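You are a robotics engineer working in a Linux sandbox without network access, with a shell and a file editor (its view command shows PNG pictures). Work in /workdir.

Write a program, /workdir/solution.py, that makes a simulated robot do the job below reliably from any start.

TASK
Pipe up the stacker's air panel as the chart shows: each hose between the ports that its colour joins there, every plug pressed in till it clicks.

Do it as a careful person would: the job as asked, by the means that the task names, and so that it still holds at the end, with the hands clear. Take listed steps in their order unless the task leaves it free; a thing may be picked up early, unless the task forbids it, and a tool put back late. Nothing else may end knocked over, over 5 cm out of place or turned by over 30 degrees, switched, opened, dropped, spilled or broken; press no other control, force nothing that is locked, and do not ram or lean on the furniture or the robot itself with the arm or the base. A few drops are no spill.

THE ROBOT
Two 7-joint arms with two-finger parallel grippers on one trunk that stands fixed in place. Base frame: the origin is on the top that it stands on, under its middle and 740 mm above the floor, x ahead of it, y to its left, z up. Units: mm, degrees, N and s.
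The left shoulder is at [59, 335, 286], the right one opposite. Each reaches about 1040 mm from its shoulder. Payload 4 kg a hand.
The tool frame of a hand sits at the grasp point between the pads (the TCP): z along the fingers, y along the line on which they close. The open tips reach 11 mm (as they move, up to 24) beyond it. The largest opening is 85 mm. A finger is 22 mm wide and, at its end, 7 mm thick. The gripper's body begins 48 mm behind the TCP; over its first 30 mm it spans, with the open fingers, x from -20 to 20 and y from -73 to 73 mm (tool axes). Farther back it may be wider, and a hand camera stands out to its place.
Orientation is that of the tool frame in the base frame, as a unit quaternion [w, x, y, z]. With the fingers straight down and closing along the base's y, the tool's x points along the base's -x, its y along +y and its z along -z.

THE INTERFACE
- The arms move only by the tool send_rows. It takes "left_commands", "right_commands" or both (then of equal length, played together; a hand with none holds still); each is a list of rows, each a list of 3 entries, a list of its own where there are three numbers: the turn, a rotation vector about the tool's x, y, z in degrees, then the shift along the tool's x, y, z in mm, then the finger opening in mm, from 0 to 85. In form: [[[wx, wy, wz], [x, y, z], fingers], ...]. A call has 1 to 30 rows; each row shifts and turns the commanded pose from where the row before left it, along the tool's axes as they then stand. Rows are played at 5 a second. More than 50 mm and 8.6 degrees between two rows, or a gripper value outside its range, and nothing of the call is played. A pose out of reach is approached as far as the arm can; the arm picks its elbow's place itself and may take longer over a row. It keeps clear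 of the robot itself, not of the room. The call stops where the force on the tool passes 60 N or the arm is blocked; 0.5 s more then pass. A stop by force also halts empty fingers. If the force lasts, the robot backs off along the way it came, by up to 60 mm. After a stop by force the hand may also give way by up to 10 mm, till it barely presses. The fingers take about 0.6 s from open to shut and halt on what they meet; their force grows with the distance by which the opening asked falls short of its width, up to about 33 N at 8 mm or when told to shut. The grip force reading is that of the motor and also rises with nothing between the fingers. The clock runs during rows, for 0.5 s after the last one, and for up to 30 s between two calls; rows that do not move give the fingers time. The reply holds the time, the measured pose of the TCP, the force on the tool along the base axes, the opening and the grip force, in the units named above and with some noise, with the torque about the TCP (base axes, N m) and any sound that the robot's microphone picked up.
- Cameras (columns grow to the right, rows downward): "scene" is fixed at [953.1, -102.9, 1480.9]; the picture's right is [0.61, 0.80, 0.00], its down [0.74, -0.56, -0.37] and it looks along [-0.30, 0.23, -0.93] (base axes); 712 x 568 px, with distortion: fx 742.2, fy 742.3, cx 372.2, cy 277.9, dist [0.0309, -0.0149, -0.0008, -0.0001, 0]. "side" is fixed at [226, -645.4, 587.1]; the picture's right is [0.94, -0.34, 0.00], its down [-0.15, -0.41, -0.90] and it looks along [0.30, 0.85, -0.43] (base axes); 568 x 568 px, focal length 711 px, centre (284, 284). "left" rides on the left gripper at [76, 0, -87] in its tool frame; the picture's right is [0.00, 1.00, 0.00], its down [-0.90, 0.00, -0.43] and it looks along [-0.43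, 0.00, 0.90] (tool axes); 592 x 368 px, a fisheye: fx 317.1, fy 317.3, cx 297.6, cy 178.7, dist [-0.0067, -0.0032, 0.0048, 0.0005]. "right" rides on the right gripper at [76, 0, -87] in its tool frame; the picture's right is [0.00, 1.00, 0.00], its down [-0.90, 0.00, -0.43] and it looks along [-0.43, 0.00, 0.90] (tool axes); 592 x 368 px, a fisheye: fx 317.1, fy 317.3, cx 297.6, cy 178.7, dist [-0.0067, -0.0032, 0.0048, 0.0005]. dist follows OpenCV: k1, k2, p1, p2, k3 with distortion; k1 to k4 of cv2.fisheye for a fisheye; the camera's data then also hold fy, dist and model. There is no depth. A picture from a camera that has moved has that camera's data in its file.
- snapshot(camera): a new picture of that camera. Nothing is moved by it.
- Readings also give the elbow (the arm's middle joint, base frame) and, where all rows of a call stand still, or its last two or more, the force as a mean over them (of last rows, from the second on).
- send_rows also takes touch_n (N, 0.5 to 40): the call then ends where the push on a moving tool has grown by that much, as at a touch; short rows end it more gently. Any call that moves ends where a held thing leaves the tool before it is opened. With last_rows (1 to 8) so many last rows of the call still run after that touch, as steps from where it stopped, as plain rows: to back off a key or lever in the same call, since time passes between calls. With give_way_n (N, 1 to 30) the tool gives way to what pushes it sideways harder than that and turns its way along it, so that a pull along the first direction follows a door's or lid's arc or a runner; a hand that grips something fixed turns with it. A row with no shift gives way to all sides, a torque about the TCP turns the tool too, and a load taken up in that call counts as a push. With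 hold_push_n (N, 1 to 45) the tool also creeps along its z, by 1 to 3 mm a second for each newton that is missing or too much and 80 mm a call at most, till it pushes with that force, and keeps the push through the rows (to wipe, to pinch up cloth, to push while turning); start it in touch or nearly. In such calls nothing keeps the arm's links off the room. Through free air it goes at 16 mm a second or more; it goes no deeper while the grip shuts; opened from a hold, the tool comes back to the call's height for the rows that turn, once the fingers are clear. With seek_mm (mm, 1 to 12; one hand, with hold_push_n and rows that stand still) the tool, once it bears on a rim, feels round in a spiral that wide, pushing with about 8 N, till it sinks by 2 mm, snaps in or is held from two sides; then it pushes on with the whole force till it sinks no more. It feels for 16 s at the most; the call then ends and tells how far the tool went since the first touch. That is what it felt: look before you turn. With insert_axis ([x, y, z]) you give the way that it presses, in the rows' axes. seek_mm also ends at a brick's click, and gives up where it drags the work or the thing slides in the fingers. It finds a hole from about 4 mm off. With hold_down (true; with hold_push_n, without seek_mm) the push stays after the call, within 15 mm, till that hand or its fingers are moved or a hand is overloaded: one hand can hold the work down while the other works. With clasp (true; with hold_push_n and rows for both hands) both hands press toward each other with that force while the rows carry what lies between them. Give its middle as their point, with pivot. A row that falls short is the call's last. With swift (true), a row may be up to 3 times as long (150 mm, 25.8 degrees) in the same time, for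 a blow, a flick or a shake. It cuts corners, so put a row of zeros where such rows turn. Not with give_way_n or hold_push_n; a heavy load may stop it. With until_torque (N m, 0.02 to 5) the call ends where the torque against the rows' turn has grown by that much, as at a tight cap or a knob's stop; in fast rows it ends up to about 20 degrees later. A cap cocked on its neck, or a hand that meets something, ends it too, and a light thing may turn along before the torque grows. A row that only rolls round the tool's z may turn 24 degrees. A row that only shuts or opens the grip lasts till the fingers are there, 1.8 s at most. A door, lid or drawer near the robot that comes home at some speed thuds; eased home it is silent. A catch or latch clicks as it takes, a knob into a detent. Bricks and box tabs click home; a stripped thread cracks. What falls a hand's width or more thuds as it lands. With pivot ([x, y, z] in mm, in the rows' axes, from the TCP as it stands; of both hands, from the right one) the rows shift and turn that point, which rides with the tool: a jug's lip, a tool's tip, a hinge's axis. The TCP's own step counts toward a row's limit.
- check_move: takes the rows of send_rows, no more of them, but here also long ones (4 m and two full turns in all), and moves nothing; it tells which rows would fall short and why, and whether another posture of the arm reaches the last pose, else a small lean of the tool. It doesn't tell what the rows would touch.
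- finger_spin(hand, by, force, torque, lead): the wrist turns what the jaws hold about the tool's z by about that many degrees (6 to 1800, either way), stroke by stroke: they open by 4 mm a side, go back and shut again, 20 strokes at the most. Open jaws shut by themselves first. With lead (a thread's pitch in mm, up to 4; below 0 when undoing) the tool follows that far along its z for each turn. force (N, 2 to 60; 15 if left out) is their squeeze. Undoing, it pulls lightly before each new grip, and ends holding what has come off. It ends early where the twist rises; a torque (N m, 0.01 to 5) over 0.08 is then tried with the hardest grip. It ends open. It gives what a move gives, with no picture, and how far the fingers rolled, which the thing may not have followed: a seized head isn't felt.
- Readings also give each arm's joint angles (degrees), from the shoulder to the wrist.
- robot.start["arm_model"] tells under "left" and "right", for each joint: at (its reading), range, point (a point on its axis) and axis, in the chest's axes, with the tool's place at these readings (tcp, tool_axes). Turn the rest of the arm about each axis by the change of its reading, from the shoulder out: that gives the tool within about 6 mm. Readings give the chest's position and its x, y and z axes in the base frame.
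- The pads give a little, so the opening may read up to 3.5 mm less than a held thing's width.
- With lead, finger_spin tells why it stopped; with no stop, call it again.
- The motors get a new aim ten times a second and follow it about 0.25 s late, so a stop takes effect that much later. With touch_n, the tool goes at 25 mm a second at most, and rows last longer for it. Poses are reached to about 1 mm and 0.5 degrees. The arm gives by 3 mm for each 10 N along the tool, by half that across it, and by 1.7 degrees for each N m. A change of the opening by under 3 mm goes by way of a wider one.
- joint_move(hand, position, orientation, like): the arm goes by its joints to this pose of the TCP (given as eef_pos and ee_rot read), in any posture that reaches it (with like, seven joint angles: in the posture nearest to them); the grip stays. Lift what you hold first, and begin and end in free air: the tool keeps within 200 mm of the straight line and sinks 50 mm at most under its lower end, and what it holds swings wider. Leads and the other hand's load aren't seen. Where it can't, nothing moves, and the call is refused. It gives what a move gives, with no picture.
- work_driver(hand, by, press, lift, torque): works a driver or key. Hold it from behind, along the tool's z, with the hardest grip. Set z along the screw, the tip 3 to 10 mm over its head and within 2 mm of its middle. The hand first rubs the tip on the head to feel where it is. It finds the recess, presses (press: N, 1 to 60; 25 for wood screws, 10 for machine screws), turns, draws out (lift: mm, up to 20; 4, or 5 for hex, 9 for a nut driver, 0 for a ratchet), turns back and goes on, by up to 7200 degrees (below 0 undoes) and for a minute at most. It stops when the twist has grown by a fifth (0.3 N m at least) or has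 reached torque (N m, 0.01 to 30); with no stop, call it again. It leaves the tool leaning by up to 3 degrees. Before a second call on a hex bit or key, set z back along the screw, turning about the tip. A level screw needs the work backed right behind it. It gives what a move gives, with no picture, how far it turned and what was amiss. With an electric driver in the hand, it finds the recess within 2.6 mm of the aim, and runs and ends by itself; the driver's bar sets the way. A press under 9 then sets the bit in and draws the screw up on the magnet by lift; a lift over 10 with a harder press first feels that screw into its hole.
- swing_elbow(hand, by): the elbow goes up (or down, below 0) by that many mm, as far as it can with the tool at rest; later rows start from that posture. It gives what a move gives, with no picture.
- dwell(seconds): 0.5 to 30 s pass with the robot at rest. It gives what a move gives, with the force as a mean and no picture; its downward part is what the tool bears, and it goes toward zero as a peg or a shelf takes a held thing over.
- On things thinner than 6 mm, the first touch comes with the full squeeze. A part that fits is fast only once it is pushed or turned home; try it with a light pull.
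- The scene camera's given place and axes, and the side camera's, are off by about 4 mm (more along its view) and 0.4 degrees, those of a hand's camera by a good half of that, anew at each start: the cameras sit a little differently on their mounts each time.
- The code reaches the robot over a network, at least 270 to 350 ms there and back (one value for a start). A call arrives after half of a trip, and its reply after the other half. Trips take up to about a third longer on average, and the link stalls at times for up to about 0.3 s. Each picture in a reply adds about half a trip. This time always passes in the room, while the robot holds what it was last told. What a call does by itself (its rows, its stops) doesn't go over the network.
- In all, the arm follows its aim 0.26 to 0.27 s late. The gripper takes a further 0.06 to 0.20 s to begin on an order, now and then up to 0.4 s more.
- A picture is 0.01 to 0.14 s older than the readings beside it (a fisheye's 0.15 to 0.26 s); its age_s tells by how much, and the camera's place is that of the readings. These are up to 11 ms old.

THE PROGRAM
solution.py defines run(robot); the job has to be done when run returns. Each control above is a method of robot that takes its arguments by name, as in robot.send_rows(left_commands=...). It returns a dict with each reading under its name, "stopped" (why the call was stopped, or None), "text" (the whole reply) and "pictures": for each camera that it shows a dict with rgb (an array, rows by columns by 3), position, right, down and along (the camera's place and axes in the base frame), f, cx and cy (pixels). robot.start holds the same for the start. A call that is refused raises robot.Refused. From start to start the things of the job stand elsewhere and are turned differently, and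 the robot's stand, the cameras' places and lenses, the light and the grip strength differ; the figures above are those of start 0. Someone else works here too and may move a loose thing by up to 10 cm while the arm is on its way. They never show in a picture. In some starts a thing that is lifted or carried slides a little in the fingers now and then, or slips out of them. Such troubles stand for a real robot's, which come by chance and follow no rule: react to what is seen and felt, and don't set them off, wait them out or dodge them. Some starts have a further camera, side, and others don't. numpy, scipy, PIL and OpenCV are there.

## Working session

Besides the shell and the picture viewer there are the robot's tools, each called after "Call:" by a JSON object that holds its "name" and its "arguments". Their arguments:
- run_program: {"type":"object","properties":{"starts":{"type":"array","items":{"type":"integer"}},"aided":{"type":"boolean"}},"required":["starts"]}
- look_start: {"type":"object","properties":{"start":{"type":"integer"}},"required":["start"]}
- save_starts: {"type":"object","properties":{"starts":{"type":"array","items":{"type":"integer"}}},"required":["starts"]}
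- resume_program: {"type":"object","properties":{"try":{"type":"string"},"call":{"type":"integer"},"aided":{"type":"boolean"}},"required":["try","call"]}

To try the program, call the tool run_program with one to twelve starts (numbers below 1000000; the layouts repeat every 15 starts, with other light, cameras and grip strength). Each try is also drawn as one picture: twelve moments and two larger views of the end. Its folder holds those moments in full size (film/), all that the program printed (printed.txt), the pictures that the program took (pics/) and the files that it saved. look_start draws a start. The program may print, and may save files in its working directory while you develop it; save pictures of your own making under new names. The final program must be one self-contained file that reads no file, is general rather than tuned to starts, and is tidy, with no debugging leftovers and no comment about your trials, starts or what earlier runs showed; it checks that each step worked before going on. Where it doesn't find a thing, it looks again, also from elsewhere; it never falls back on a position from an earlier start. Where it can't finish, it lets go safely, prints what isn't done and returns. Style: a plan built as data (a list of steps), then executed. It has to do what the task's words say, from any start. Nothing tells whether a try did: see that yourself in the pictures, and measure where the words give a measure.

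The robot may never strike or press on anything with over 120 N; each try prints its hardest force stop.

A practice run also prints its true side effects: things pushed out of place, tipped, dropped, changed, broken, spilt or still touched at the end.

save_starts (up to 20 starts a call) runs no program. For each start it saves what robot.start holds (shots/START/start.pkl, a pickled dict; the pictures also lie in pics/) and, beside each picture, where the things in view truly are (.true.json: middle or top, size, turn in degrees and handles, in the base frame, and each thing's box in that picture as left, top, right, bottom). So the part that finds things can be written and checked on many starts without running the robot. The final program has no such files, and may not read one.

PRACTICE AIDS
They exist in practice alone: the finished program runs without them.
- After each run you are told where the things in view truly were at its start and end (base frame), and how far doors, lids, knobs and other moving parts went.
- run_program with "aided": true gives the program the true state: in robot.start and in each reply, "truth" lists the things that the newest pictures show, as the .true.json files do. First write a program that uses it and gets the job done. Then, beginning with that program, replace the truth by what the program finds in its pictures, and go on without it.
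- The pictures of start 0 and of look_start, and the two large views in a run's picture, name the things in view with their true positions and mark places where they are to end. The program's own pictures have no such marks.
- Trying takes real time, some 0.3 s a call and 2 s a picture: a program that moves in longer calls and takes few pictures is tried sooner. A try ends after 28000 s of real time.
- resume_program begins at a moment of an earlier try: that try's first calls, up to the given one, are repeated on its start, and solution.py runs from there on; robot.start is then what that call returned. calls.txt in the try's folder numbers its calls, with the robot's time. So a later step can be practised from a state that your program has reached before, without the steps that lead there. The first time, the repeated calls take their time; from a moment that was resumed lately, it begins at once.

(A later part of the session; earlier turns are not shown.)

View /workdir/dev/m1.png

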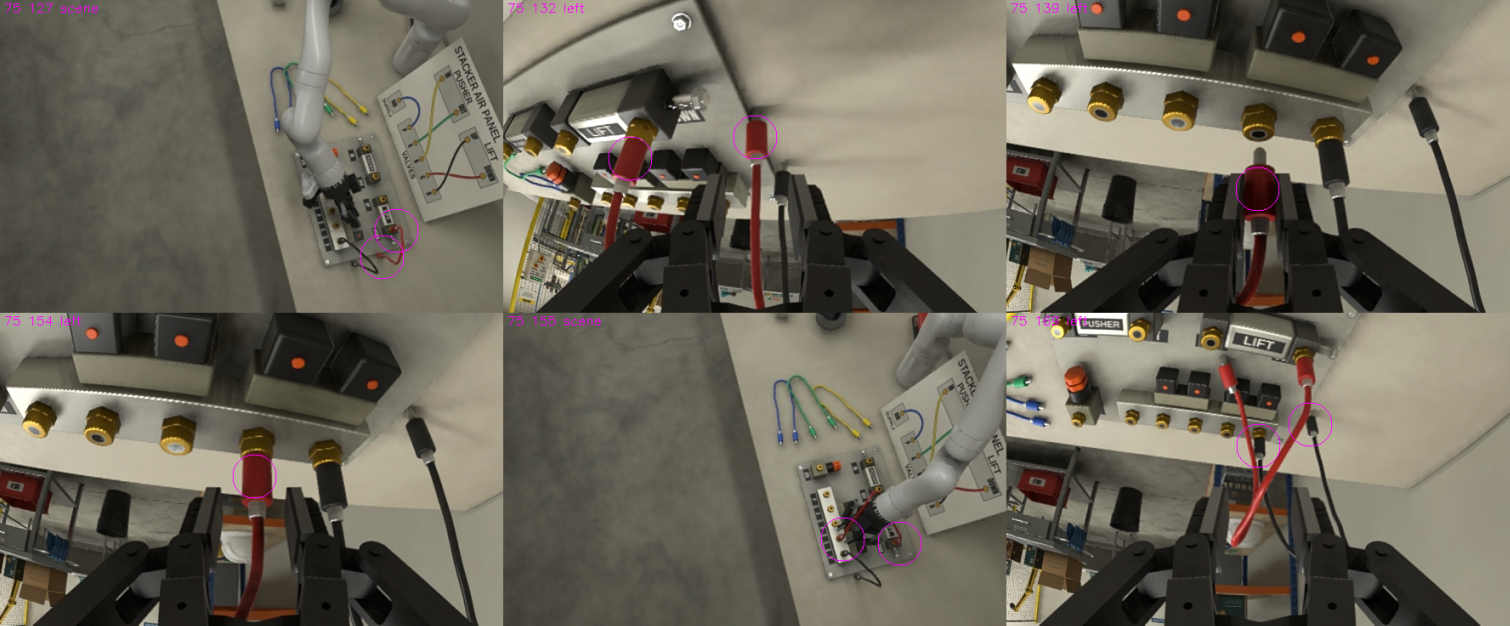

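```bash
cd /workdir/dev; sed -n 1,330p src/70_plan.py
```

```text
# ---------------------------------------------------------------- choosing how to hold and seat a plug

TILTS = np.arange(35.0, 76.0, 10.0)   # of the fingers toward the nipple, from square to the plug
PICK_TILTS = 3                        # of these, so many suit a plug that lies on the bench
ROLLS = np.arange(0.0, 360.0, 15.0)   # the sides of a plug that the hand may come from
BENDS = (-102.0, 102.0)               # from that side round to the other plug, as a hose hangs if it isn't twisted
NARROW_OPENING, OPENING, WIDE_OPENING = 23.0, 32.0, 48.0
HOVER = NIPPLE_LENGTH + 12.0          # over its seat, where a plug is held before it is pressed in
LIFT = 165.0                          # at which a hose hangs free of the panel from a plug that is held nipple down
BACKS = (0, 18, 45, 75, 105)          # how far behind a plug its hose may be held to move it
HURDLE_GAPS = np.array([12, 30, 55])  # by which a plug's middle may pass over another hose
HASTES = np.array([1, 0.45, 2.2])     # for a plug that turns evenly, early or late on its way
STAGING_COST = 14.0                   # of laying a hose out anew before it is picked up
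PAUSE_COST = 3.0                      # of leaving a hose half fitted for a while
HAND_COSTS = np.array([0.0, 2.0])


def grip_pose(tilt, depth, side=1, back=0.0):
    """The tool in a plug's frame; side 1 has the camera at the nipple's end.

    The pads' tips go this deep past the axis and stay 4 mm short of the port, or that much farther back.
    """
    t = np.radians(np.asarray(tilt, float))[..., None]
    z, along = np.cos(t) * [-1, 0, 0] + np.sin(t) * UP, np.sin(t) * [1, 0, 0] + np.cos(t) * UP
    place = np.where(t < 0, -2.0, SLEEVE_HALF - 4 - 22 * np.cos(t)).clip(-9) - np.asarray(back)[..., None]
    corner = np.multiply.outer(depth, [-1, 0, 0]) + place * UP
    return Pose(corner + np.where(t < 0, -11, 11) * along - 23.5 * z, frame(z, np.asarray(side)[..., None] * along))


def grip_depth(plug):
    return 7.0 if plug.lying else 9.5


def cheapest(costs, most):
    """The indices of the lowest costs that aren't blocked, lowest first."""
    order = np.argsort(costs, None)[:most]
    return zip(*np.unravel_index(order[costs.ravel()[order] < BLOCKED], costs.shape))


def strain(swing, twist):
    """The cost of swinging an arch round its seated plug, and of turning the other plug beyond that."""
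    return 3 * (swing / 100) ** 4 + 3 * (twist / 90) ** 2 + 3 * (twist / 110) ** 6


def at_angles(costs, angles):
    """Costs that are given at even steps round the compass, for these angles."""
    return np.interp(angles, np.linspace(0, 360, len(costs), endpoint=False), costs, period=360)


@dataclass
class Handling:
    """One way to take a plug and bring it somewhere."""
    hand: str
    plug: Plug
    start: Pose             # the plug's frame as it is taken
    grip: Pose              # the tool in that frame
    way: list               # the frames that it then passes in straight lines
    cost: float
    end: Pose               # the plug's frame where it is let go
    port: str = None        # None if it is only set down elsewhere
    bend: float = None      # for a hose that is to hang free: the compass angle from the frame's x to the other plug
    back: float = 0.0       # how far behind the plug its hose is held
    prospects: dict = None  # for a first plug, by port: the costs of its rolls and of the other plug's landings
    stands: tuple = None    # postures to come in from, with their costs and tool poses


class Planner:
    """Weighs the ways to hold plugs, by hand, tilt and roll, against what is in the way."""

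    def __init__(self, rig, room, pilot):
        self.rig, self.room, self.pilot = rig, room, pilot
        self.shunned = []  # tool poses of handlings that failed
        self.staged = {colour: [] for colour in COLOURS}  # where each hose has been laid out
        self.kept = {}
        self.pauses = {}   # for a hose that waits half fitted: its first port, and the hose that is fitted meanwhile

    def hard_cost(self, tools, opening=OPENING):
        """The cost of the hand's nearness to bench, panel, chart and robot."""
        spheres = hand_spheres(opening)
        points = tools.points(spheres[:, :3])
        bench = self.room.bench_gap(points) - spheres[:, 3]
        pads, rest = bench[..., :PADS].min(-1), bench[..., PADS:].min(-1)
        blocks = np.where(points[..., :PADS, 2] > 16, bench[..., :PADS], np.inf).min(-1)
        far = (self.room.far_gap(points) - spheres[:, 3]).min(-1)
        cost = 2 * shortfall(pads, 3) + 9 * shortfall(blocks, 4) + 10 * shortfall(rest, 14) + 14 * shortfall(far, 45)
        return cost + BLOCKED * ((pads < -1.5) | (rest < 1) | (far < 8))

    @staticmethod
    def soft_cost(tools, cloud, lifts=(45, 90, 145, 205)):
        """The cost of the hand's nearness to hoses at these poses, as it backs off, and above them."""
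        spheres = hand_spheres(OPENING)
        ways = [tools.backed(back) for back in (0, 35, 70)] + [tools.shifted(lift * UP) for lift in lifts]
        touch = np.max([cloud.cost(way.points(spheres[:, :3]), spheres[:, 3], 14).clip(0, 30) for way in ways[:4]], 0)
        return touch + snag_cost(np.min([cloud.clearance(way) for way in ways], 0))

    def reach_costs(self, tools):
        """The cost of the best posture of each arm for each pose."""
        costs = np.full((len(HANDS), len(tools.p)), BLOCKED)
        for cost, hand in zip(costs, HANDS):
            index, q = self.rig.arms[hand].postures(tools)
            np.minimum.at(cost, index, self.pilot.posture_cost(hand, q, hoses=False))
            cost += self.stretch_cost(hand, tools).clip(0, 15)
        return costs + HAND_COSTS[:, None]

    def rate(self, tools, own, clouds):
        """Costs by (what is in the way, hand, pose): first what is always there, then each cloud."""
        costs = np.zeros((1 + len(clouds), len(HANDS), len(tools.p)))
        costs[0] = self.hard_cost(tools) + sum(
            8 * shortfall(norm(tools.p - old.p) / 40 + norm(turn_of(old.R.T @ tools.R)) / 50, 1) for old in self.shunned)
        free = np.flatnonzero(costs[0, 0] < BLOCKED)
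        costs[0][:, free] += self.reach_costs(tools[free])
        free = np.flatnonzero(costs[0].min(0) < BLOCKED)
        if len(free):
            costs[0][:, free] += self.soft_cost(tools[free], own, [])
            for cost, cloud in zip(costs[1:], clouds):
                cost[:, free] = self.soft_cost(tools[free], cloud)
        return costs

    def holds(self, plug, hose, clouds):
        """The costs of holding this plug of this hose, by (what is in the way, hand, tilt, roll)."""
        tilt, roll = grid(TILTS, ROLLS)
        tools = plug.frames(roll) * grip_pose(tilt, grip_depth(plug))
        costs = self.rate(tools, Cloud(hose.beads(plug)), clouds)
        costs[0] += np.abs(tilt - 52) / 12 + (4 * (wrap(roll) / 15) ** 2 if plug.middle[2] < 20 and plug.lying else 0)
        return costs.reshape(costs.shape[:2] + (len(TILTS), len(ROLLS)))

    def rough_holds(self, plug, hose):
        """Ways to take a plug, or its hose behind it, only to move it: frames, grips, how far behind, and costs by hand."""
        found = []
        for back in BACKS[:2] if hose.traced is None else BACKS:
            straight = hose.straightened(plug, back)
            height = straight.at(-back)[2] - self.room.ground(straight.at(-back))
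            low = straight.lying and height < 14
            tilt, side, roll = grid([-60, -45, -30, -15, 15, 35, 55], [1, -1], [-12, 0, 12] if low else ROLLS[::2])
            depth = np.clip(height - 1, 2, 10) if back else grip_depth(plug)
            starts, grips = straight.frames(roll), grip_pose(tilt, np.full(len(tilt), depth), side, back)
            costs = self.rate(starts * grips, Cloud(hose.beads(plug, back)), [self.pilot.cloud]).sum(0)
            costs += np.abs(wrap(roll)) / (4 if low else 40) * straight.lying + 0.5 * (side < 0) + 4 * (back > 0) + back / 20
            found.append((starts, grips, np.full(len(tilt), back), costs + 20 * ramp(plug.match, 0.65, 0.4)))
        starts, grips, backs, costs = zip(*found)
        return Pose.joined(starts), Pose.joined(grips), np.concatenate(backs), np.concatenate(costs, 1)

    def openings(self, work):
        """The openings with which to try reaching for a plug in turn: a narrow one fits between close neighbours."""
        pads, hose = hand_spheres(OPENING)[:PADS], self.room.hoses[work.plug.colour]
        others = Cloud(self.room.cloud(hose.colour).beads, hose.beads(work.plug, work.back))
        crowded = others.cost((work.start * work.grip).points(pads[:, :3]), pads[:, 3], 3) > 1.5
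        return [NARROW_OPENING] if crowded else [OPENING, NARROW_OPENING]

    def hanging(self, seated, azimuth):
        """The hose as it stands when one plug is seated and the arch points this way."""
        place = seated.middle * [1, 1, 0] + ARCH_SPAN * heading(azimuth)
        place = place + (self.room.ground(place) + SLEEVE_HALF + NIPPLE_LENGTH) * UP
        return Hose(seated.colour, [seated, Plug(seated.colour, place, -UP, GUESSED)])

    def landing_costs(self, port):
        """By compass angle from a first plug in this port: the risk that the other one lands on or against something."""
        azimuth, off, span = grid(ROLLS, [-6, 0, 6], ARCH_SPAN + np.array([-9, 0, 9]))
        places = self.room.port(port) * [1, 1, 0] + span[:, None] * heading(azimuth + off) + 31 * UP
        gaps = np.minimum(self.room.bench_gap(places) / 14, self.room.far_gap(places) / 35 + 0.34) - SLEEVE_RADIUS / 14
        return 20 * shortfall(gaps.clip(0), 1).reshape(len(ROLLS), -1).mean(1)

    def sweep_cost(self, points):
        """The cost of what a hose that hangs through these points comes near, other than the bench and the panel."""
        return 2 * shortfall(self.room.far_gap(points).min(-1).clip(-30) - 10, 50) + 2 * self.pilot.cloud.cost(points, 12, 35).clip(0, 3)

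    @staticmethod
    def drape_cost(work, tools):
        """The cost of tool poses in which the hose that hangs from the fingers would fall over the hand."""
        frames = tools * work.grip.inverse()
        in_tool = (hang(frames, work.bend)[..., 3:, :] - tools.p[..., None, :]) @ tools.R
        draped = ramp((in_tool @ HAND_HULL[:, :3].T + HAND_HULL[:, 3]).max(-1).min(-1), 10, -25)
        return 3 * draped + ramp(frames.R[..., 2, 0], -0.1, -0.7) + ramp(frames.R[..., 2, 2], 0.3, 0.9)

    def load_cost(self, work, tools):
        """The cost of tool poses by what becomes of the hose that hangs from the fingers."""
        points = hang(tools * work.grip.inverse(), work.bend)
        dragged = shortfall(self.room.bench_gap(points).min(-1).clip(-25), 25)
        overboard = ramp(self.room.edge_gap(points).mean(-1), 60, -30)
        return self.sweep_cost(points) + self.drape_cost(work, tools) + dragged + 0.6 * overboard + 0.15 * ramp(tools.p[..., 2], 250, 600)

    def hoists(self, work, place, laying):
        """Frames at which a hose hangs just free of the bench, to lift it to from this frame or to lay it down from; with costs."""
        share, inward, more = grid([0, 0.35, 0.7, 1], [0, 70, 140], [0, 60])
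        tipped = turn(share[:, None] * turn_of(self.upright(place.R[:, 2]))) @ place.R
        drop = hang(Pose(0 * tipped[..., 0], tipped), work.bend)[:, -1]
        shift = inward[:, None] * unit((self.rig.arms[work.hand].shoulder - place.p) * [1, 1, 0])
        if laying:
            shift = 0.6 * shift + place.R @ [0, -np.sign(work.bend) * (HAIRPIN_WIDTH + 7), 30] - drop
        tops = Pose((place.p + shift) * [1, 1, 0] + (22 + more - drop[:, 2])[:, None] * UP, tipped)
        way = Pose.joined([place.toward(tops[i], [0.25, 0.5, 0.75, 1]) for i in range(len(share))])
        tools, spheres = way * work.grip, hand_spheres(16)
        costs = (self.hard_cost(tools, 16) + self.stretch_cost(work.hand, tools, 0) + snag_cost(self.pilot.cloud.clearance(tools))
                 + self.pilot.cloud.cost(tools.points(spheres[:, :3]), spheres[:, 3], 14))
        swept = hang(way, work.bend)
        costs += 3 * self.sweep_cost(np.where(swept[..., 2:] > 25, swept, way.p[:, None] + 25 * UP))
        costs = costs.reshape(len(share), -1).max(1) + 6 * self.load_cost(work, tops * work.grip)
        if laying:
            return tops, costs + inward / 15 + more / 60 + 2 * share
        tangled = self.pilot.cloud.cost(self.room.hoses[work.plug.colour].curve(), HOSE_RADIUS, 6) > 0.5
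        return tops, costs + inward / 45 + (10 * share + 3 * (more == 0) if tangled else 0.5 * share + more / 60)

    def arch(self, colour):
        """The hose as it will stand in the end."""
        return Cloud(Hose(colour, [self.room.seated(colour, port) for port in self.room.hoses[colour].ports]).beads())

    def half_arch(self, colour, port):
        """The hose as it stands with one plug in this port and the other away from the panel's middle."""
        seated = self.room.seated(colour, port)
        return Cloud(self.hanging(seated, bearing(seated.middle - self.room.panel.points(PANEL_MIDDLE))).beads())

    def landed_costs(self, seated, clouds):
        """The costs of taking a first plug's partner, by (what is in the way, where it lands, hand, tilt, roll)."""
        landings = []
        for azimuth in ROLLS[::2]:
            hose = self.hanging(seated, azimuth)
            costs = self.holds(hose.plugs[1], hose, clouds)
            drop = np.concatenate([hose.curve()[8::2], hose.plugs[1].middle + np.arange(0, 260, 20)[:, None] * UP])
            costs[0] += 12 * shortfall(self.room.far_gap(drop).min(), 45)
            costs[1:] += np.reshape([4 * cloud.cost(drop, 8, 30) for cloud in clouds], (-1, 1, 1, 1))
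            landings.append(costs)
        return np.stack(landings, 1)

    def carry_costs(self, a, b, clouds):
        """The costs of bringing that partner to seat b, by (what is in the way, where it lands, hand, tilt, roll, new roll)."""
        share, out = np.array([0.2, 0.5, 0.8]), (b.middle - a.middle) * [1, 1, 0]
        swing = wrap(bearing(out) - ROLLS[::2])[:, None]
        places = (ARCH_SPAN + share * (norm(out) - ARCH_SPAN))[:, None] * heading(ROLLS[::2, None] + share * swing)
        twist = wrap(ROLLS - ROLLS[:, None] - swing[..., None])
        passed = ROLLS[:, None] + np.multiply.outer(share ** HASTES[:, None], swing[..., None] + twist)
        _, station, landing, _, _ = np.indices(passed.shape, sparse=True)
        passed = np.rint(passed / ROLLS[1]).astype(int) % len(ROLLS)
        held = a.frames(ROLLS) * grip_pose(TILTS[:, None], grip_depth(a))
        costs = []
        for cloud in [Cloud(), *clouds]:
            height = max(130, cloud.hurdle(a.middle, b.middle) + HURDLE_GAPS[0])
            tools = held.shifted(places[:, :, None, None] + (height - a.middle[2]) * UP)
            cost = snag_cost(cloud.clearance(tools)) + [self.stretch_cost(hand, tools, 0) for hand in HANDS]
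            costs.append(np.float32(cost.clip(0, 60))[:, landing, station, :, passed].max(1).min(0).transpose(0, 3, 4, 1, 2))
        return np.float32([costs[0] + strain(swing[..., None], twist)[:, None, None]] + [cost - costs[0] for cost in costs[1:]])

    def tables(self, hose, clouds):
        """By first port: the costs of seating the first plug, of taking, carrying and seating the second, and of waiting.

        They are kept while the hoses in the way stay as they are.
        """
        key = (hose.colour, len(self.shunned), *(cloud.arches.tobytes() for cloud in clouds))
        if key not in self.kept:
            self.kept[key] = {}
            for a, b in itertools.permutations(self.room.seated(hose.colour, port) for port in hose.ports):
                places = a.middle[:2] + ARCH_SPAN * heading(ROLLS)[:, None, :2]
                waiting = [25 * shortfall(norm(places - cloud.arches[:, :2]).min(-1), 130) for cloud in clouds]
                self.kept[key][a.port] = (
                    self.holds(a, Hose(a.colour, [a]), clouds), self.landed_costs(a, clouds), self.carry_costs(a, b, clouds),
                    self.holds(b, Hose(a.colour, [a, b]), clouds), np.array(waiting))

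    def prospects(self, tables, present, coming):
        """By first port: the costs of the seating by (hand, tilt, roll), and of all the rest by where the other plug lands.

        Of what is in the way in the tables, some is present all along and some comes between the two plugs.
        """
        result = {}
        for port, (first, *rest, waiting) in tables.items():
            take, carry, second = (np.tensordot([1, *np.add(present, coming)], table, 1) for table in rest)
            finish = (take[..., None] + carry + second[:, :, None]).min((1, 2, 3, 4)).clip(0, 100)
            result[port] = (np.tensordot([1, *present], first, 1),
                            at_angles(finish, ROLLS) + self.landing_costs(port) + np.dot(coming, waiting))
        return result

    def outlook(self, hose):
        """A hose's prospects as things stand now."""
        port, inner = self.pauses.get(hose.colour, (None, None))
        if inner is None:
            return self.prospects(self.tables(hose, [self.pilot.cloud]), [1], [0])
        prospects = self.prospects(self.tables(hose, [self.pilot.cloud, self.arch(inner)]), [1, 0], [0, 1])
        return {name: (first + 25 * (name != port), finish) for name, (first, finish) in prospects.items()}

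    @staticmethod
    def seating_costs(prospects):
        """The cost of the whole hose by (first port, bend, hand, tilt, roll) of the first seating."""
        return np.array([[first + at_angles(finish, ROLLS + bend) for bend in BENDS] for first, finish in prospects.values()])

    def pick_costs(self, hose):
        """The cost of picking a loose hose up, by (bend, hand, tilt), with the plug and roll."""
        costs = np.full((2, len(HANDS), len(TILTS)), BLOCKED)
        choices = np.empty(costs.shape, object)
        for plug in hose.plugs:
            holds = self.holds(plug, hose, [self.room.cloud(hose.colour)]).sum(0) + 20 * ramp(plug.match, 0.65, 0.4)
            for hand, tilt in np.ndindex(holds.shape[:2]):
                roll = ROLLS[holds[hand, tilt].argmin()]
                side = hose.side(plug)
                if holds[hand, tilt].min() < costs[side, hand, tilt]:
                    costs[side, hand, tilt], choices[side, hand, tilt] = holds[hand, tilt].min(), (plug, roll)
        return costs, choices

    def order(self):
        """The order in which the hoses are least in each other's way, as pairs of a colour and the plugs then seated.

        Of two hoses that cross, one may wait with its first plug seated till the other is in.
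        """
        hoses = self.room.hoses
        self.pilot.take_stock()
        arches = {colour: self.arch(colour) for colour in hoses}
        crossing = [(a, b) for a, b in itertools.permutations(hoses, 2) if arches[a].hurdle(*map(self.room.port, hoses[b].ports))]
        things, tables, picks = {}, {}, {}
        for colour, hose in hoses.items():
            things[colour] = {other: arches[other] for other in hoses if other != colour} | {
                port: self.half_arch(a, port) for a, b in crossing if b == colour for port in hoses[a].ports}
            tables[colour] = self.tables(hose, things[colour].values())
            picks[colour] = np.minimum(self.pick_costs(hose)[0], STAGING_COST + BLOCKED * (TILTS > TILTS[PICK_TILTS - 1]))

        def costs(colour, present, coming=()):
            prospects = self.prospects(tables[colour], *([int(name in names) for name in things[colour]] for names in (present, coming)))
            return dict(zip(prospects, (self.seating_costs(prospects) + picks[colour][..., None]).min((1, 2, 3, 4))))

        @functools.cache
        def rest(done):
            turns = [(min(costs(colour, done).values()), [(colour, 2)], {}) for colour in hoses if colour not in done]
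            turns += [(cost + min(costs(b, done | {port}).values()) + PAUSE_COST, [(a, 1), (b, 2), (a, 2)], {a: (port, b)})
                      for a, b in crossing if not done & {a, b} for port, cost in costs(a, done, [b]).items()]
            plans = [(cost + after[0], steps + after[1], pauses | after[2]) for cost, steps, pauses in turns
                     for after in [rest(done | {colour for colour, _ in steps})]]
            return min(plans, key=lambda plan: plan[0], default=(0, [], {}))

        _, steps, self.pauses = rest(frozenset())
        return steps

    def complete(self, option):
        """Adds to a handling the postures from which the arm can do all of it, and the least cost of these."""
```

```bash
cd /workdir/dev; sed -n 330,600p src/70_plan.py
```

```text
        """Adds to a handling the postures from which the arm can do all of it, and the least cost of these."""
        hand, pilot, arm = option.hand, self.pilot, self.rig.arms[option.hand]
        tool = option.start * option.grip
        q = arm.postures(Pose.joined([tool]))[1]
        if not len(q):
            option.cost = BLOCKED
            return option
        if option.bend is not None:
            option.way, costs = self.lift_off(option, q)
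        else:
            end, costs = pilot.trace(hand, q, [tool] + [pose * option.grip for pose in option.way])
            leaving = self.ways_out(hand, end, option.way[-1] * option.grip, pilot.cloud)[1]
            costs += leaving.reshape(-1, len(q)).min(0) / 2
        stands, coming, tools = self.ways_out(hand, q, tool, self.room.cloud())
        option.stands = stands, np.resize(costs, len(coming)) + coming / 2 + BLOCKED * (coming >= BLOCKED), tools
        option.cost += (option.stands[1] + 0.2 * pilot.travel_time(hand, option.stands[0])).min()
        return option

    def flight_costs(self, work, q, arrivals, costs):
        """An estimate for flying a hanging hose from each of these postures to the best of those that have these costs."""
        costs = np.abs(q[:, None] - arrivals).max(-1) / 40 + costs
        nearest = np.argsort(costs)[:, :4]
        if not nearest.size:
            return np.full(len(q), BLOCKED)
        passed = self.rig.arms[work.hand].chain(line(q[:, None], arrivals[nearest], 9)[1:-1])[2]
        return (np.take_along_axis(costs, nearest, 1) + 6 * self.drape_cost(work, passed).max(0)).min(-1)

    def lift_off(self, work, q):
        """The best way up for a hose that is to be flown elsewhere, and the costs of it and of the flight from each of these postures."""
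        arrivals, (tops, costs) = self.over(work)[:2], self.hoists(work, work.start, False)
        ways = [([], np.full(len(q), BLOCKED))]
        for i, in cheapest(costs, 6):
            way = [work.start.shifted(20 * UP), tops[i]]
            end, strains = self.pilot.trace(work.hand, q, [pose * work.grip for pose in [work.start, *way]])
            ways.append((way, costs[i] + strains + self.flight_costs(work, end, *arrivals)))
        return min(ways, key=lambda found: found[1].min())

    def ways_out(self, hand, q, tool, cloud):
        """The postures out in the open to which these lead in a straight line, their costs and tool poses."""
        exits = list(self.pilot.exits(hand, tool, cloud))
        traced = [self.pilot.trace(hand, q, [tool, end]) for end, _ in exits]
        return (np.concatenate([ends for ends, _ in traced]),
                np.concatenate([strain + cost for (_, strain), (_, cost) in zip(traced, exits)]),
                Pose.joined([end for end, _ in exits for _ in q]))

    def over(self, work, end=None):
        """The postures from which a hanging hose can come straight down to its end or this one, their costs and tool poses."""
        end = end or work.end
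        q = self.rig.arms[work.hand].postures(Pose.joined([end * work.grip]))[1]
        if work.port:
            tops = end.shifted(np.array([[150], [220], [300], [370]]) * UP)
            costs = np.array([6, 0, 0, 0]) + 4 * self.load_cost(work, tops * work.grip)
        else:
            tops, costs = self.hoists(work, end, True)
        found = [(q[:0], np.zeros(0), (tops * work.grip)[:0])]
        for i, in cheapest(costs, 5 if len(q) else 0):
            postures, strains = self.pilot.trace(work.hand, q, [end * work.grip, tops[i] * work.grip])
            found.append((postures, strains + costs[i], Pose.joined([tops[i] * work.grip] * len(q))))
        postures, costs, tools = zip(*found)
        return np.concatenate(postures), np.concatenate(costs), Pose.joined(tools)

    def best(self, options, most):
        """The cheapest of the first few handlings once their postures are worked out, or None."""
        best = None
        for tried, option in enumerate(options):
            limit = BLOCKED if best is None else best.cost
            if best is not None and tried >= most:
                break
            if option.cost < limit - 1 and self.complete(option).cost < limit:
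                best = option
        return best

    def first_plug(self, hose, fussy):
        """How to seat one plug of a hose that lies loose; None if it can't be or, when fussy, is better laid out anew."""
        self.pilot.take_stock(carried=hose.colour)
        prospects = self.outlook(hose)
        picks, choices = self.pick_costs(hose)
        seatings = self.seating_costs(prospects)
        costs = seatings + picks[..., None]
        costs[costs > seatings[..., :PICK_TILTS, :].min() + (STAGING_COST if fussy else 60)] = BLOCKED

        def options():
            for i, bend, hand, tilt, roll in cheapest(costs, 40):
                (plug, pick_roll), port = choices[bend, hand, tilt], list(prospects)[i]
                start, seat = plug.frames(pick_roll), self.room.seated(hose.colour, port).frames(ROLLS[roll])
                yield Handling(HANDS[hand], plug, start, grip_pose(TILTS[tilt], grip_depth(plug)), [],
                               costs[i, bend, hand, tilt, roll], seat, port, BENDS[bend],
                               prospects={name: (first[hand, tilt], finish) for name, (first, finish) in prospects.items()})

        return self.best(options(), 9)

    def turn_to_land(self, work, reluctance, unease):
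        """Chooses a held first plug's port and roll anew for where the other plug is; tells whether they change.

        Reluctance is the cost of any change, unease that of staying about as it is.
        """
        rolls, ports = np.arange(0.0, 360.0, 5.0), list(work.prospects)
        change = np.abs(wrap(rolls - bearing(work.end.R[:, 0])))
        costs = np.array([at_angles(first, rolls) + at_angles(finish, rolls + work.bend) + change / 40 + reluctance * (change > 1)
                          + (4 + reluctance if port != work.port else unease * shortfall(change, 45))
                          for port, (first, finish) in work.prospects.items()])

        def option(i, j):
            seat = self.room.seated(work.plug.colour, ports[i]).frames(rolls[j])
            flight = self.flight_costs(work, self.rig.joints(work.hand)[None], *self.over(work, seat)[:2])[0]
            return costs[i, j] + flight / 2, ports[i], seat

        stay = ports.index(work.port), change.argmin()
        better = [(i, j) for i, j in cheapest(costs, 60) if costs[i, j] < costs[stay]]
        options = [option(*stay)] + [option(i, j) for i, j in better[:3] + better[3::5]]
        best = min(options, key=lambda found: found[0])
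        if best is not options[0]:
            _, work.port, work.end = best
        return best is not options[0]

    @staticmethod
    def upright(axis):
        """The least turn that stands a plug with this axis on its nipple."""
        return turn(unit(np.cross(axis, -UP)) * angle_between(axis, -UP))

    def second_plug(self, hose, fussy):
        """How to seat the plug that hangs from the arch; None if it can't be or, when fussy, is better stood elsewhere."""
        port = next(port for port in hose.ports if port != hose.seated[0].port)
        self.pilot.take_stock(carried=hose.colour)
        anchor, plug, seated = hose.seated[0], hose.loose[0], self.room.seated(hose.colour, port)
        takes = self.holds(plug, hose, [self.pilot.cloud]).sum(0)
        seats = self.holds(seated, Hose(hose.colour, [anchor, seated]), [self.pilot.cloud]).sum(0)
        starts, ends = plug.frames(ROLLS), seated.frames(ROLLS)
        swing = wrap(bearing(seated.middle - anchor.middle) - bearing(plug.middle - anchor.middle))
        twist = wrap(ROLLS - bearing(apply(self.upright(plug.axis), starts.R[..., 0]))[:, None] - swing)
        costs = takes[..., None] + seats[:, :, None] + strain(swing, twist)
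        if fussy and costs.min() > self.finish_costs(hose).min() + takes.min().clip(0, 5) + 2 * STAGING_COST:
            return None

        def options():
            for hand, tilt, i, j in cheapest(costs, 60):
                grip = grip_pose(TILTS[tilt], grip_depth(plug))
                way, cost = self.way_round(HANDS[hand], anchor, starts[i], ends[j], swing + twist[i, j], grip)
                yield Handling(HANDS[hand], plug, starts[i], grip, way, costs[hand, tilt, i, j] + cost, ends[j], port)

        return self.best(options(), 14)

    def pressing(self, hose, plug):
        """How to take a seated plug to press it once more, or None."""
        self.pilot.take_stock(carried=hose.colour)
        costs, seats = self.holds(plug, hose, [self.pilot.cloud]).sum(0), plug.frames(ROLLS)
        return self.best((Handling(HANDS[hand], plug, seats[roll], grip_pose(TILTS[tilt], grip_depth(plug), back=3), [seats[roll]],
                                   costs[hand, tilt, roll], seats[roll], plug.port) for hand, tilt, roll in cheapest(costs, 30)), 6)

    def finish_costs(self, hose):
        """The cost of seating a hose's second plug, by the compass angle at which it would stand from the first."""
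        return self.outlook(hose)[hose.seated[0].port][1]

    def badly_placed(self, hose):
        """Whether the plug that hangs from the arch is worth standing elsewhere."""
        self.pilot.take_stock(carried=hose.colour)
        costs = self.finish_costs(hose)
        return at_angles(costs, bearing(hose.loose[0].middle - hose.seated[0].middle)) > costs.min() + 1.5 * STAGING_COST

    def shifting(self, hose):
        """How to take the plug that hangs from the arch out of a bad place and stand it in a better one, or None."""
        self.pilot.take_stock(carried=hose.colour)
        anchor, plug = hose.seated[0], hose.loose[0]
        swings = wrap(ROLLS - bearing(plug.middle - anchor.middle))
        landings = self.finish_costs(hose) + np.abs(swings) / 15
        starts, grips, backs, takes = self.rough_holds(plug, hose)
        options = []
        for (hand, i), (j,) in itertools.product(cheapest(takes, 6), cheapest(landings, 3)):
            yaws = swings[j] + np.array([0, -40, 40])
            ends = Pose(np.tile(self.hanging(anchor, ROLLS[j]).plugs[1].middle, (len(yaws), 1)),
                        spin(UP, yaws) @ self.upright(starts.R[i, :, 2]) @ starts.R[i])
            costs = self.rate(ends * grips[i], Cloud(), [self.pilot.cloud]).sum(0)[hand] + [0, 3, 3]
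            for k, in cheapest(costs, 1):
                way, cost = self.way_round(HANDS[hand], anchor, starts[i], ends[k], yaws[k], grips[i])
                options.append(Handling(HANDS[hand], plug, starts[i], grips[i], way, takes[hand, i] + landings[j] + costs[k] + cost,
                                        ends[k], back=backs[i]))
        return self.best(sorted(options, key=lambda option: option.cost), 6)

    def way_round(self, hand, anchor, start, seat, yaw, grip):
        """The best way for a plug round the hose's seated end to just over its new seat, and its cost."""
        share, spheres, others = np.linspace(0, 1, 7), hand_spheres(16), self.pilot.cloud
        own = Cloud(Hose(anchor.colour, [anchor]).beads(anchor), Hose(anchor.colour, [anchor]).beads()[:30])
        out = [(pose.p - anchor.middle) * [1, 1, 0] for pose in (start, seat)]
        angle = bearing(out[0]) + share * wrap(bearing(out[1]) - bearing(out[0]))
        tipped = turn(ramp(share, -0.1, 0.6)[:, None] * turn_of(turn(-yaw * UP) @ seat.R @ start.R.T)) @ start.R
        best, hurdle = (None, np.inf), others.hurdle(anchor.middle, seat.p)
        heights = hurdle + HURDLE_GAPS if hurdle > 100 else [115, 160, 205, 245, 280]
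        for height, bulge, haste, ends in zip(*grid(heights, [0, -25, 45, 90], HASTES, [0.85, 0.55])):
            radius = norm(out[0]) + share * (norm(out[1]) - norm(out[0])) + bulge * np.sin(np.pi * share)
            level = np.maximum(height * np.array([ends, ends + 0.3, 1, 1, 1, ends + 0.3, ends]).clip(0, 1), max(start.p[2], seat.p[2]) + 40)
            taut = np.hypot(radius, 1.25 * (level - anchor.middle[2])).max()
            cost = 15 * ramp(taut, 240, 320) ** 2 + height / 200 + abs(bulge) / 200 + 0.5 * (haste != 1) + 1.5 * (ends < 0.8)
            if taut > 320 or cost > best[1]:
                continue
            places = anchor.middle * [1, 1, 0] + radius[:, None] * heading(angle) + level[:, None] * UP
            way = [Pose(p, R) for p, R in zip(places, spin(UP, yaw * share ** haste) @ tipped)] + [seat.shifted(HOVER * UP)]
            frames = steps_through([start, *way], 22, 15)[1:]
            tools = frames * grip
            points = tools.points(spheres[:, :3])
            touch = (2 * others.cost(frames.points([[0, 0, s] for s in (20, 0, -25, -60)]), 7, 25)
                     + sum(cloud.cost(points, spheres[:, 3], 14) + snag_cost(cloud.clearance(tools)) for cloud in (others, own)))
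            cost += touch.max() + self.hard_cost(tools[2:], 16).max() + self.stretch_cost(hand, tools, 0).max()
            best = min(best, (way, cost), key=lambda found: found[1])
        return best

    def wishes(self, hose, side):
        """The best ways to pick up a hose that is laid by a plug from which it turns to this side.

        Each is the hand, the tool's pose in that plug's frame and the cost of the rest.
        """
        costs = self.seating_costs(self.outlook(hose)).min((0, 4))[..., :PICK_TILTS]
        places = [Pose(plug.middle, np.eye(3)) for plug in Hose.laid(hose.colour, Pose(0 * UP, np.eye(3)), side).plugs]
        wishes = [(HANDS[hand], places[end] * grip_pose(TILTS[tilt], 7.0), costs[side ^ end, hand, tilt] + 3 * end)
                  for end, hand, tilt in np.ndindex(costs.shape)]
        wishes.sort(key=lambda wish: wish[2])
        return [wish for wish in wishes[:6] if wish[2] < wishes[0][2] + 20]

    def places(self, plug, hose, side):
        """Frames in which this plug could lie on the bench for its hose to be picked up well, and their costs."""
        place, wishes = Pose(SLEEVE_RADIUS * UP, frame([1, 0, 0], UP)), self.wishes(hose, side)
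        laid = Hose.laid(hose.colour, place, side)
        shape = place.local(np.concatenate([laid.curve()[::3]] + [end.at(np.array([22, -12])) for end in laid.plugs]))
        x, y, yaw = grid(np.arange(-390, 391, 30), np.arange(-390, 391, 30), ROLLS)
        frames = Pose(plug.middle * [1, 1, 0] + np.stack([x, y, SLEEVE_RADIUS + 0 * x], -1), frame(heading(yaw), UP))
        points = frames.points(shape) * [1, 1, 0] + SLEEVE_RADIUS * UP
        outside = self.room.outside(points).max(-1)
        frames, points, outside = (v[outside < 40] for v in (frames, points, outside))
        body = frames.points([[0, 0, 24], [0, 0, 0], [0, 0, -35]])
        ground = self.room.ground(frames.points([(0, y, z) for y in (-28, 28) for z in (-35, 0, 35)]))
        costs = (4 * ramp(outside, 0, 40) + 10 * shortfall(self.room.bench_gap(points + 22 * UP).min(-1), 24)
                 + 20 * shortfall(self.room.far_gap(points).min(-1), 50) + self.pilot.cloud.cost(points, 4, 20).clip(0, 4)
                 + 8 * self.pilot.cloud.cost(body, 10, 25) + 12 * shortfall(self.room.edge_gap(points).min(-1) - 15, 45)
                 + BLOCKED * (self.room.edge_gap(points).min(-1) < 25) + BLOCKED * (ground.max(-1) > 0))
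        costs += norm(frames.p - plug.middle) / 130 + angle_between(frames.R[..., 2], plug.axis) / 80
        costs += sum(7 * shortfall(norm(frames.p - place), 300) for place in self.staged[plug.colour])
        rest = np.array([cost + 2 * self.stretch_cost(hand, frames * tool) for hand, tool, cost in wishes])
        keep = np.argsort(costs + rest.min(0))[:400]
        frames, costs = frames[keep], costs[keep] + np.min(
            [cost[keep] + 2 * self.rate(frames[keep] * tool, Cloud(), [self.pilot.cloud]).sum(0)[HANDS.index(hand)]
             for (hand, tool, _), cost in zip(wishes, rest)], 0)
        return frames[costs < BLOCKED], costs[costs < BLOCKED]

    def stretch_cost(self, hand, tools, lift=LIFT):
        """A quick estimate of how far an arm must stretch to reach these poses and lift from them."""
        spare = np.minimum(self.rig.arms[hand].spare(tools), self.rig.arms[hand].spare(tools.shifted(lift * UP)))
        return 7 * shortfall(spare, 60) + BLOCKED * (spare < LEAST_SPARE)

    def put_downs(self, frames, costs, hand, grip, most):
        """The best frames in which to let a plug go at these places, its nipple dipped if need be, with their costs."""
        place, dip = grid(np.arange(len(costs)), [0, 15, 30])
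        ends = frames[place] * Pose(dip[:, None] * [0.27, 0, 0], spin(np.array([0, -1.0, 0]), dip))
        total = costs[place] + dip / 15 + self.stretch_cost(hand, ends * grip)
        keep = np.argsort(total)[:200]
        total = total[keep] + self.rate(ends[keep] * grip, Cloud(), [self.pilot.cloud]).sum(0)[HANDS.index(hand)]
        return [(ends[keep[i]], total[i]) for i, in cheapest(total, most)]

    def staging(self, hose):
        """How to lay a hose out anew so that it can be picked up at a useful tilt, or None."""
        self.pilot.take_stock(carried=hose.colour)
        options = []
        for plug in hose.plugs:
            starts, grips, backs, takes = self.rough_holds(plug, hose)
            frames, costs = self.places(plug, hose, hose.side(plug))
            costs += 15 * shortfall(norm(frames.p - plug.middle) + angle_between(frames.R[..., 2], plug.axis), 90)
            for hand, i in cheapest(takes, 6 if len(costs) else 0):
                options += [Handling(HANDS[hand], plug, starts[i], grips[i], [], takes[hand, i] + cost, end,
                                     bend=BENDS[hose.side(plug)], back=backs[i])
                            for end, cost in self.put_downs(frames, costs, HANDS[hand], grips[i], 9)[::3]]
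        return self.best(sorted(options, key=lambda option: option.cost), 10)
```

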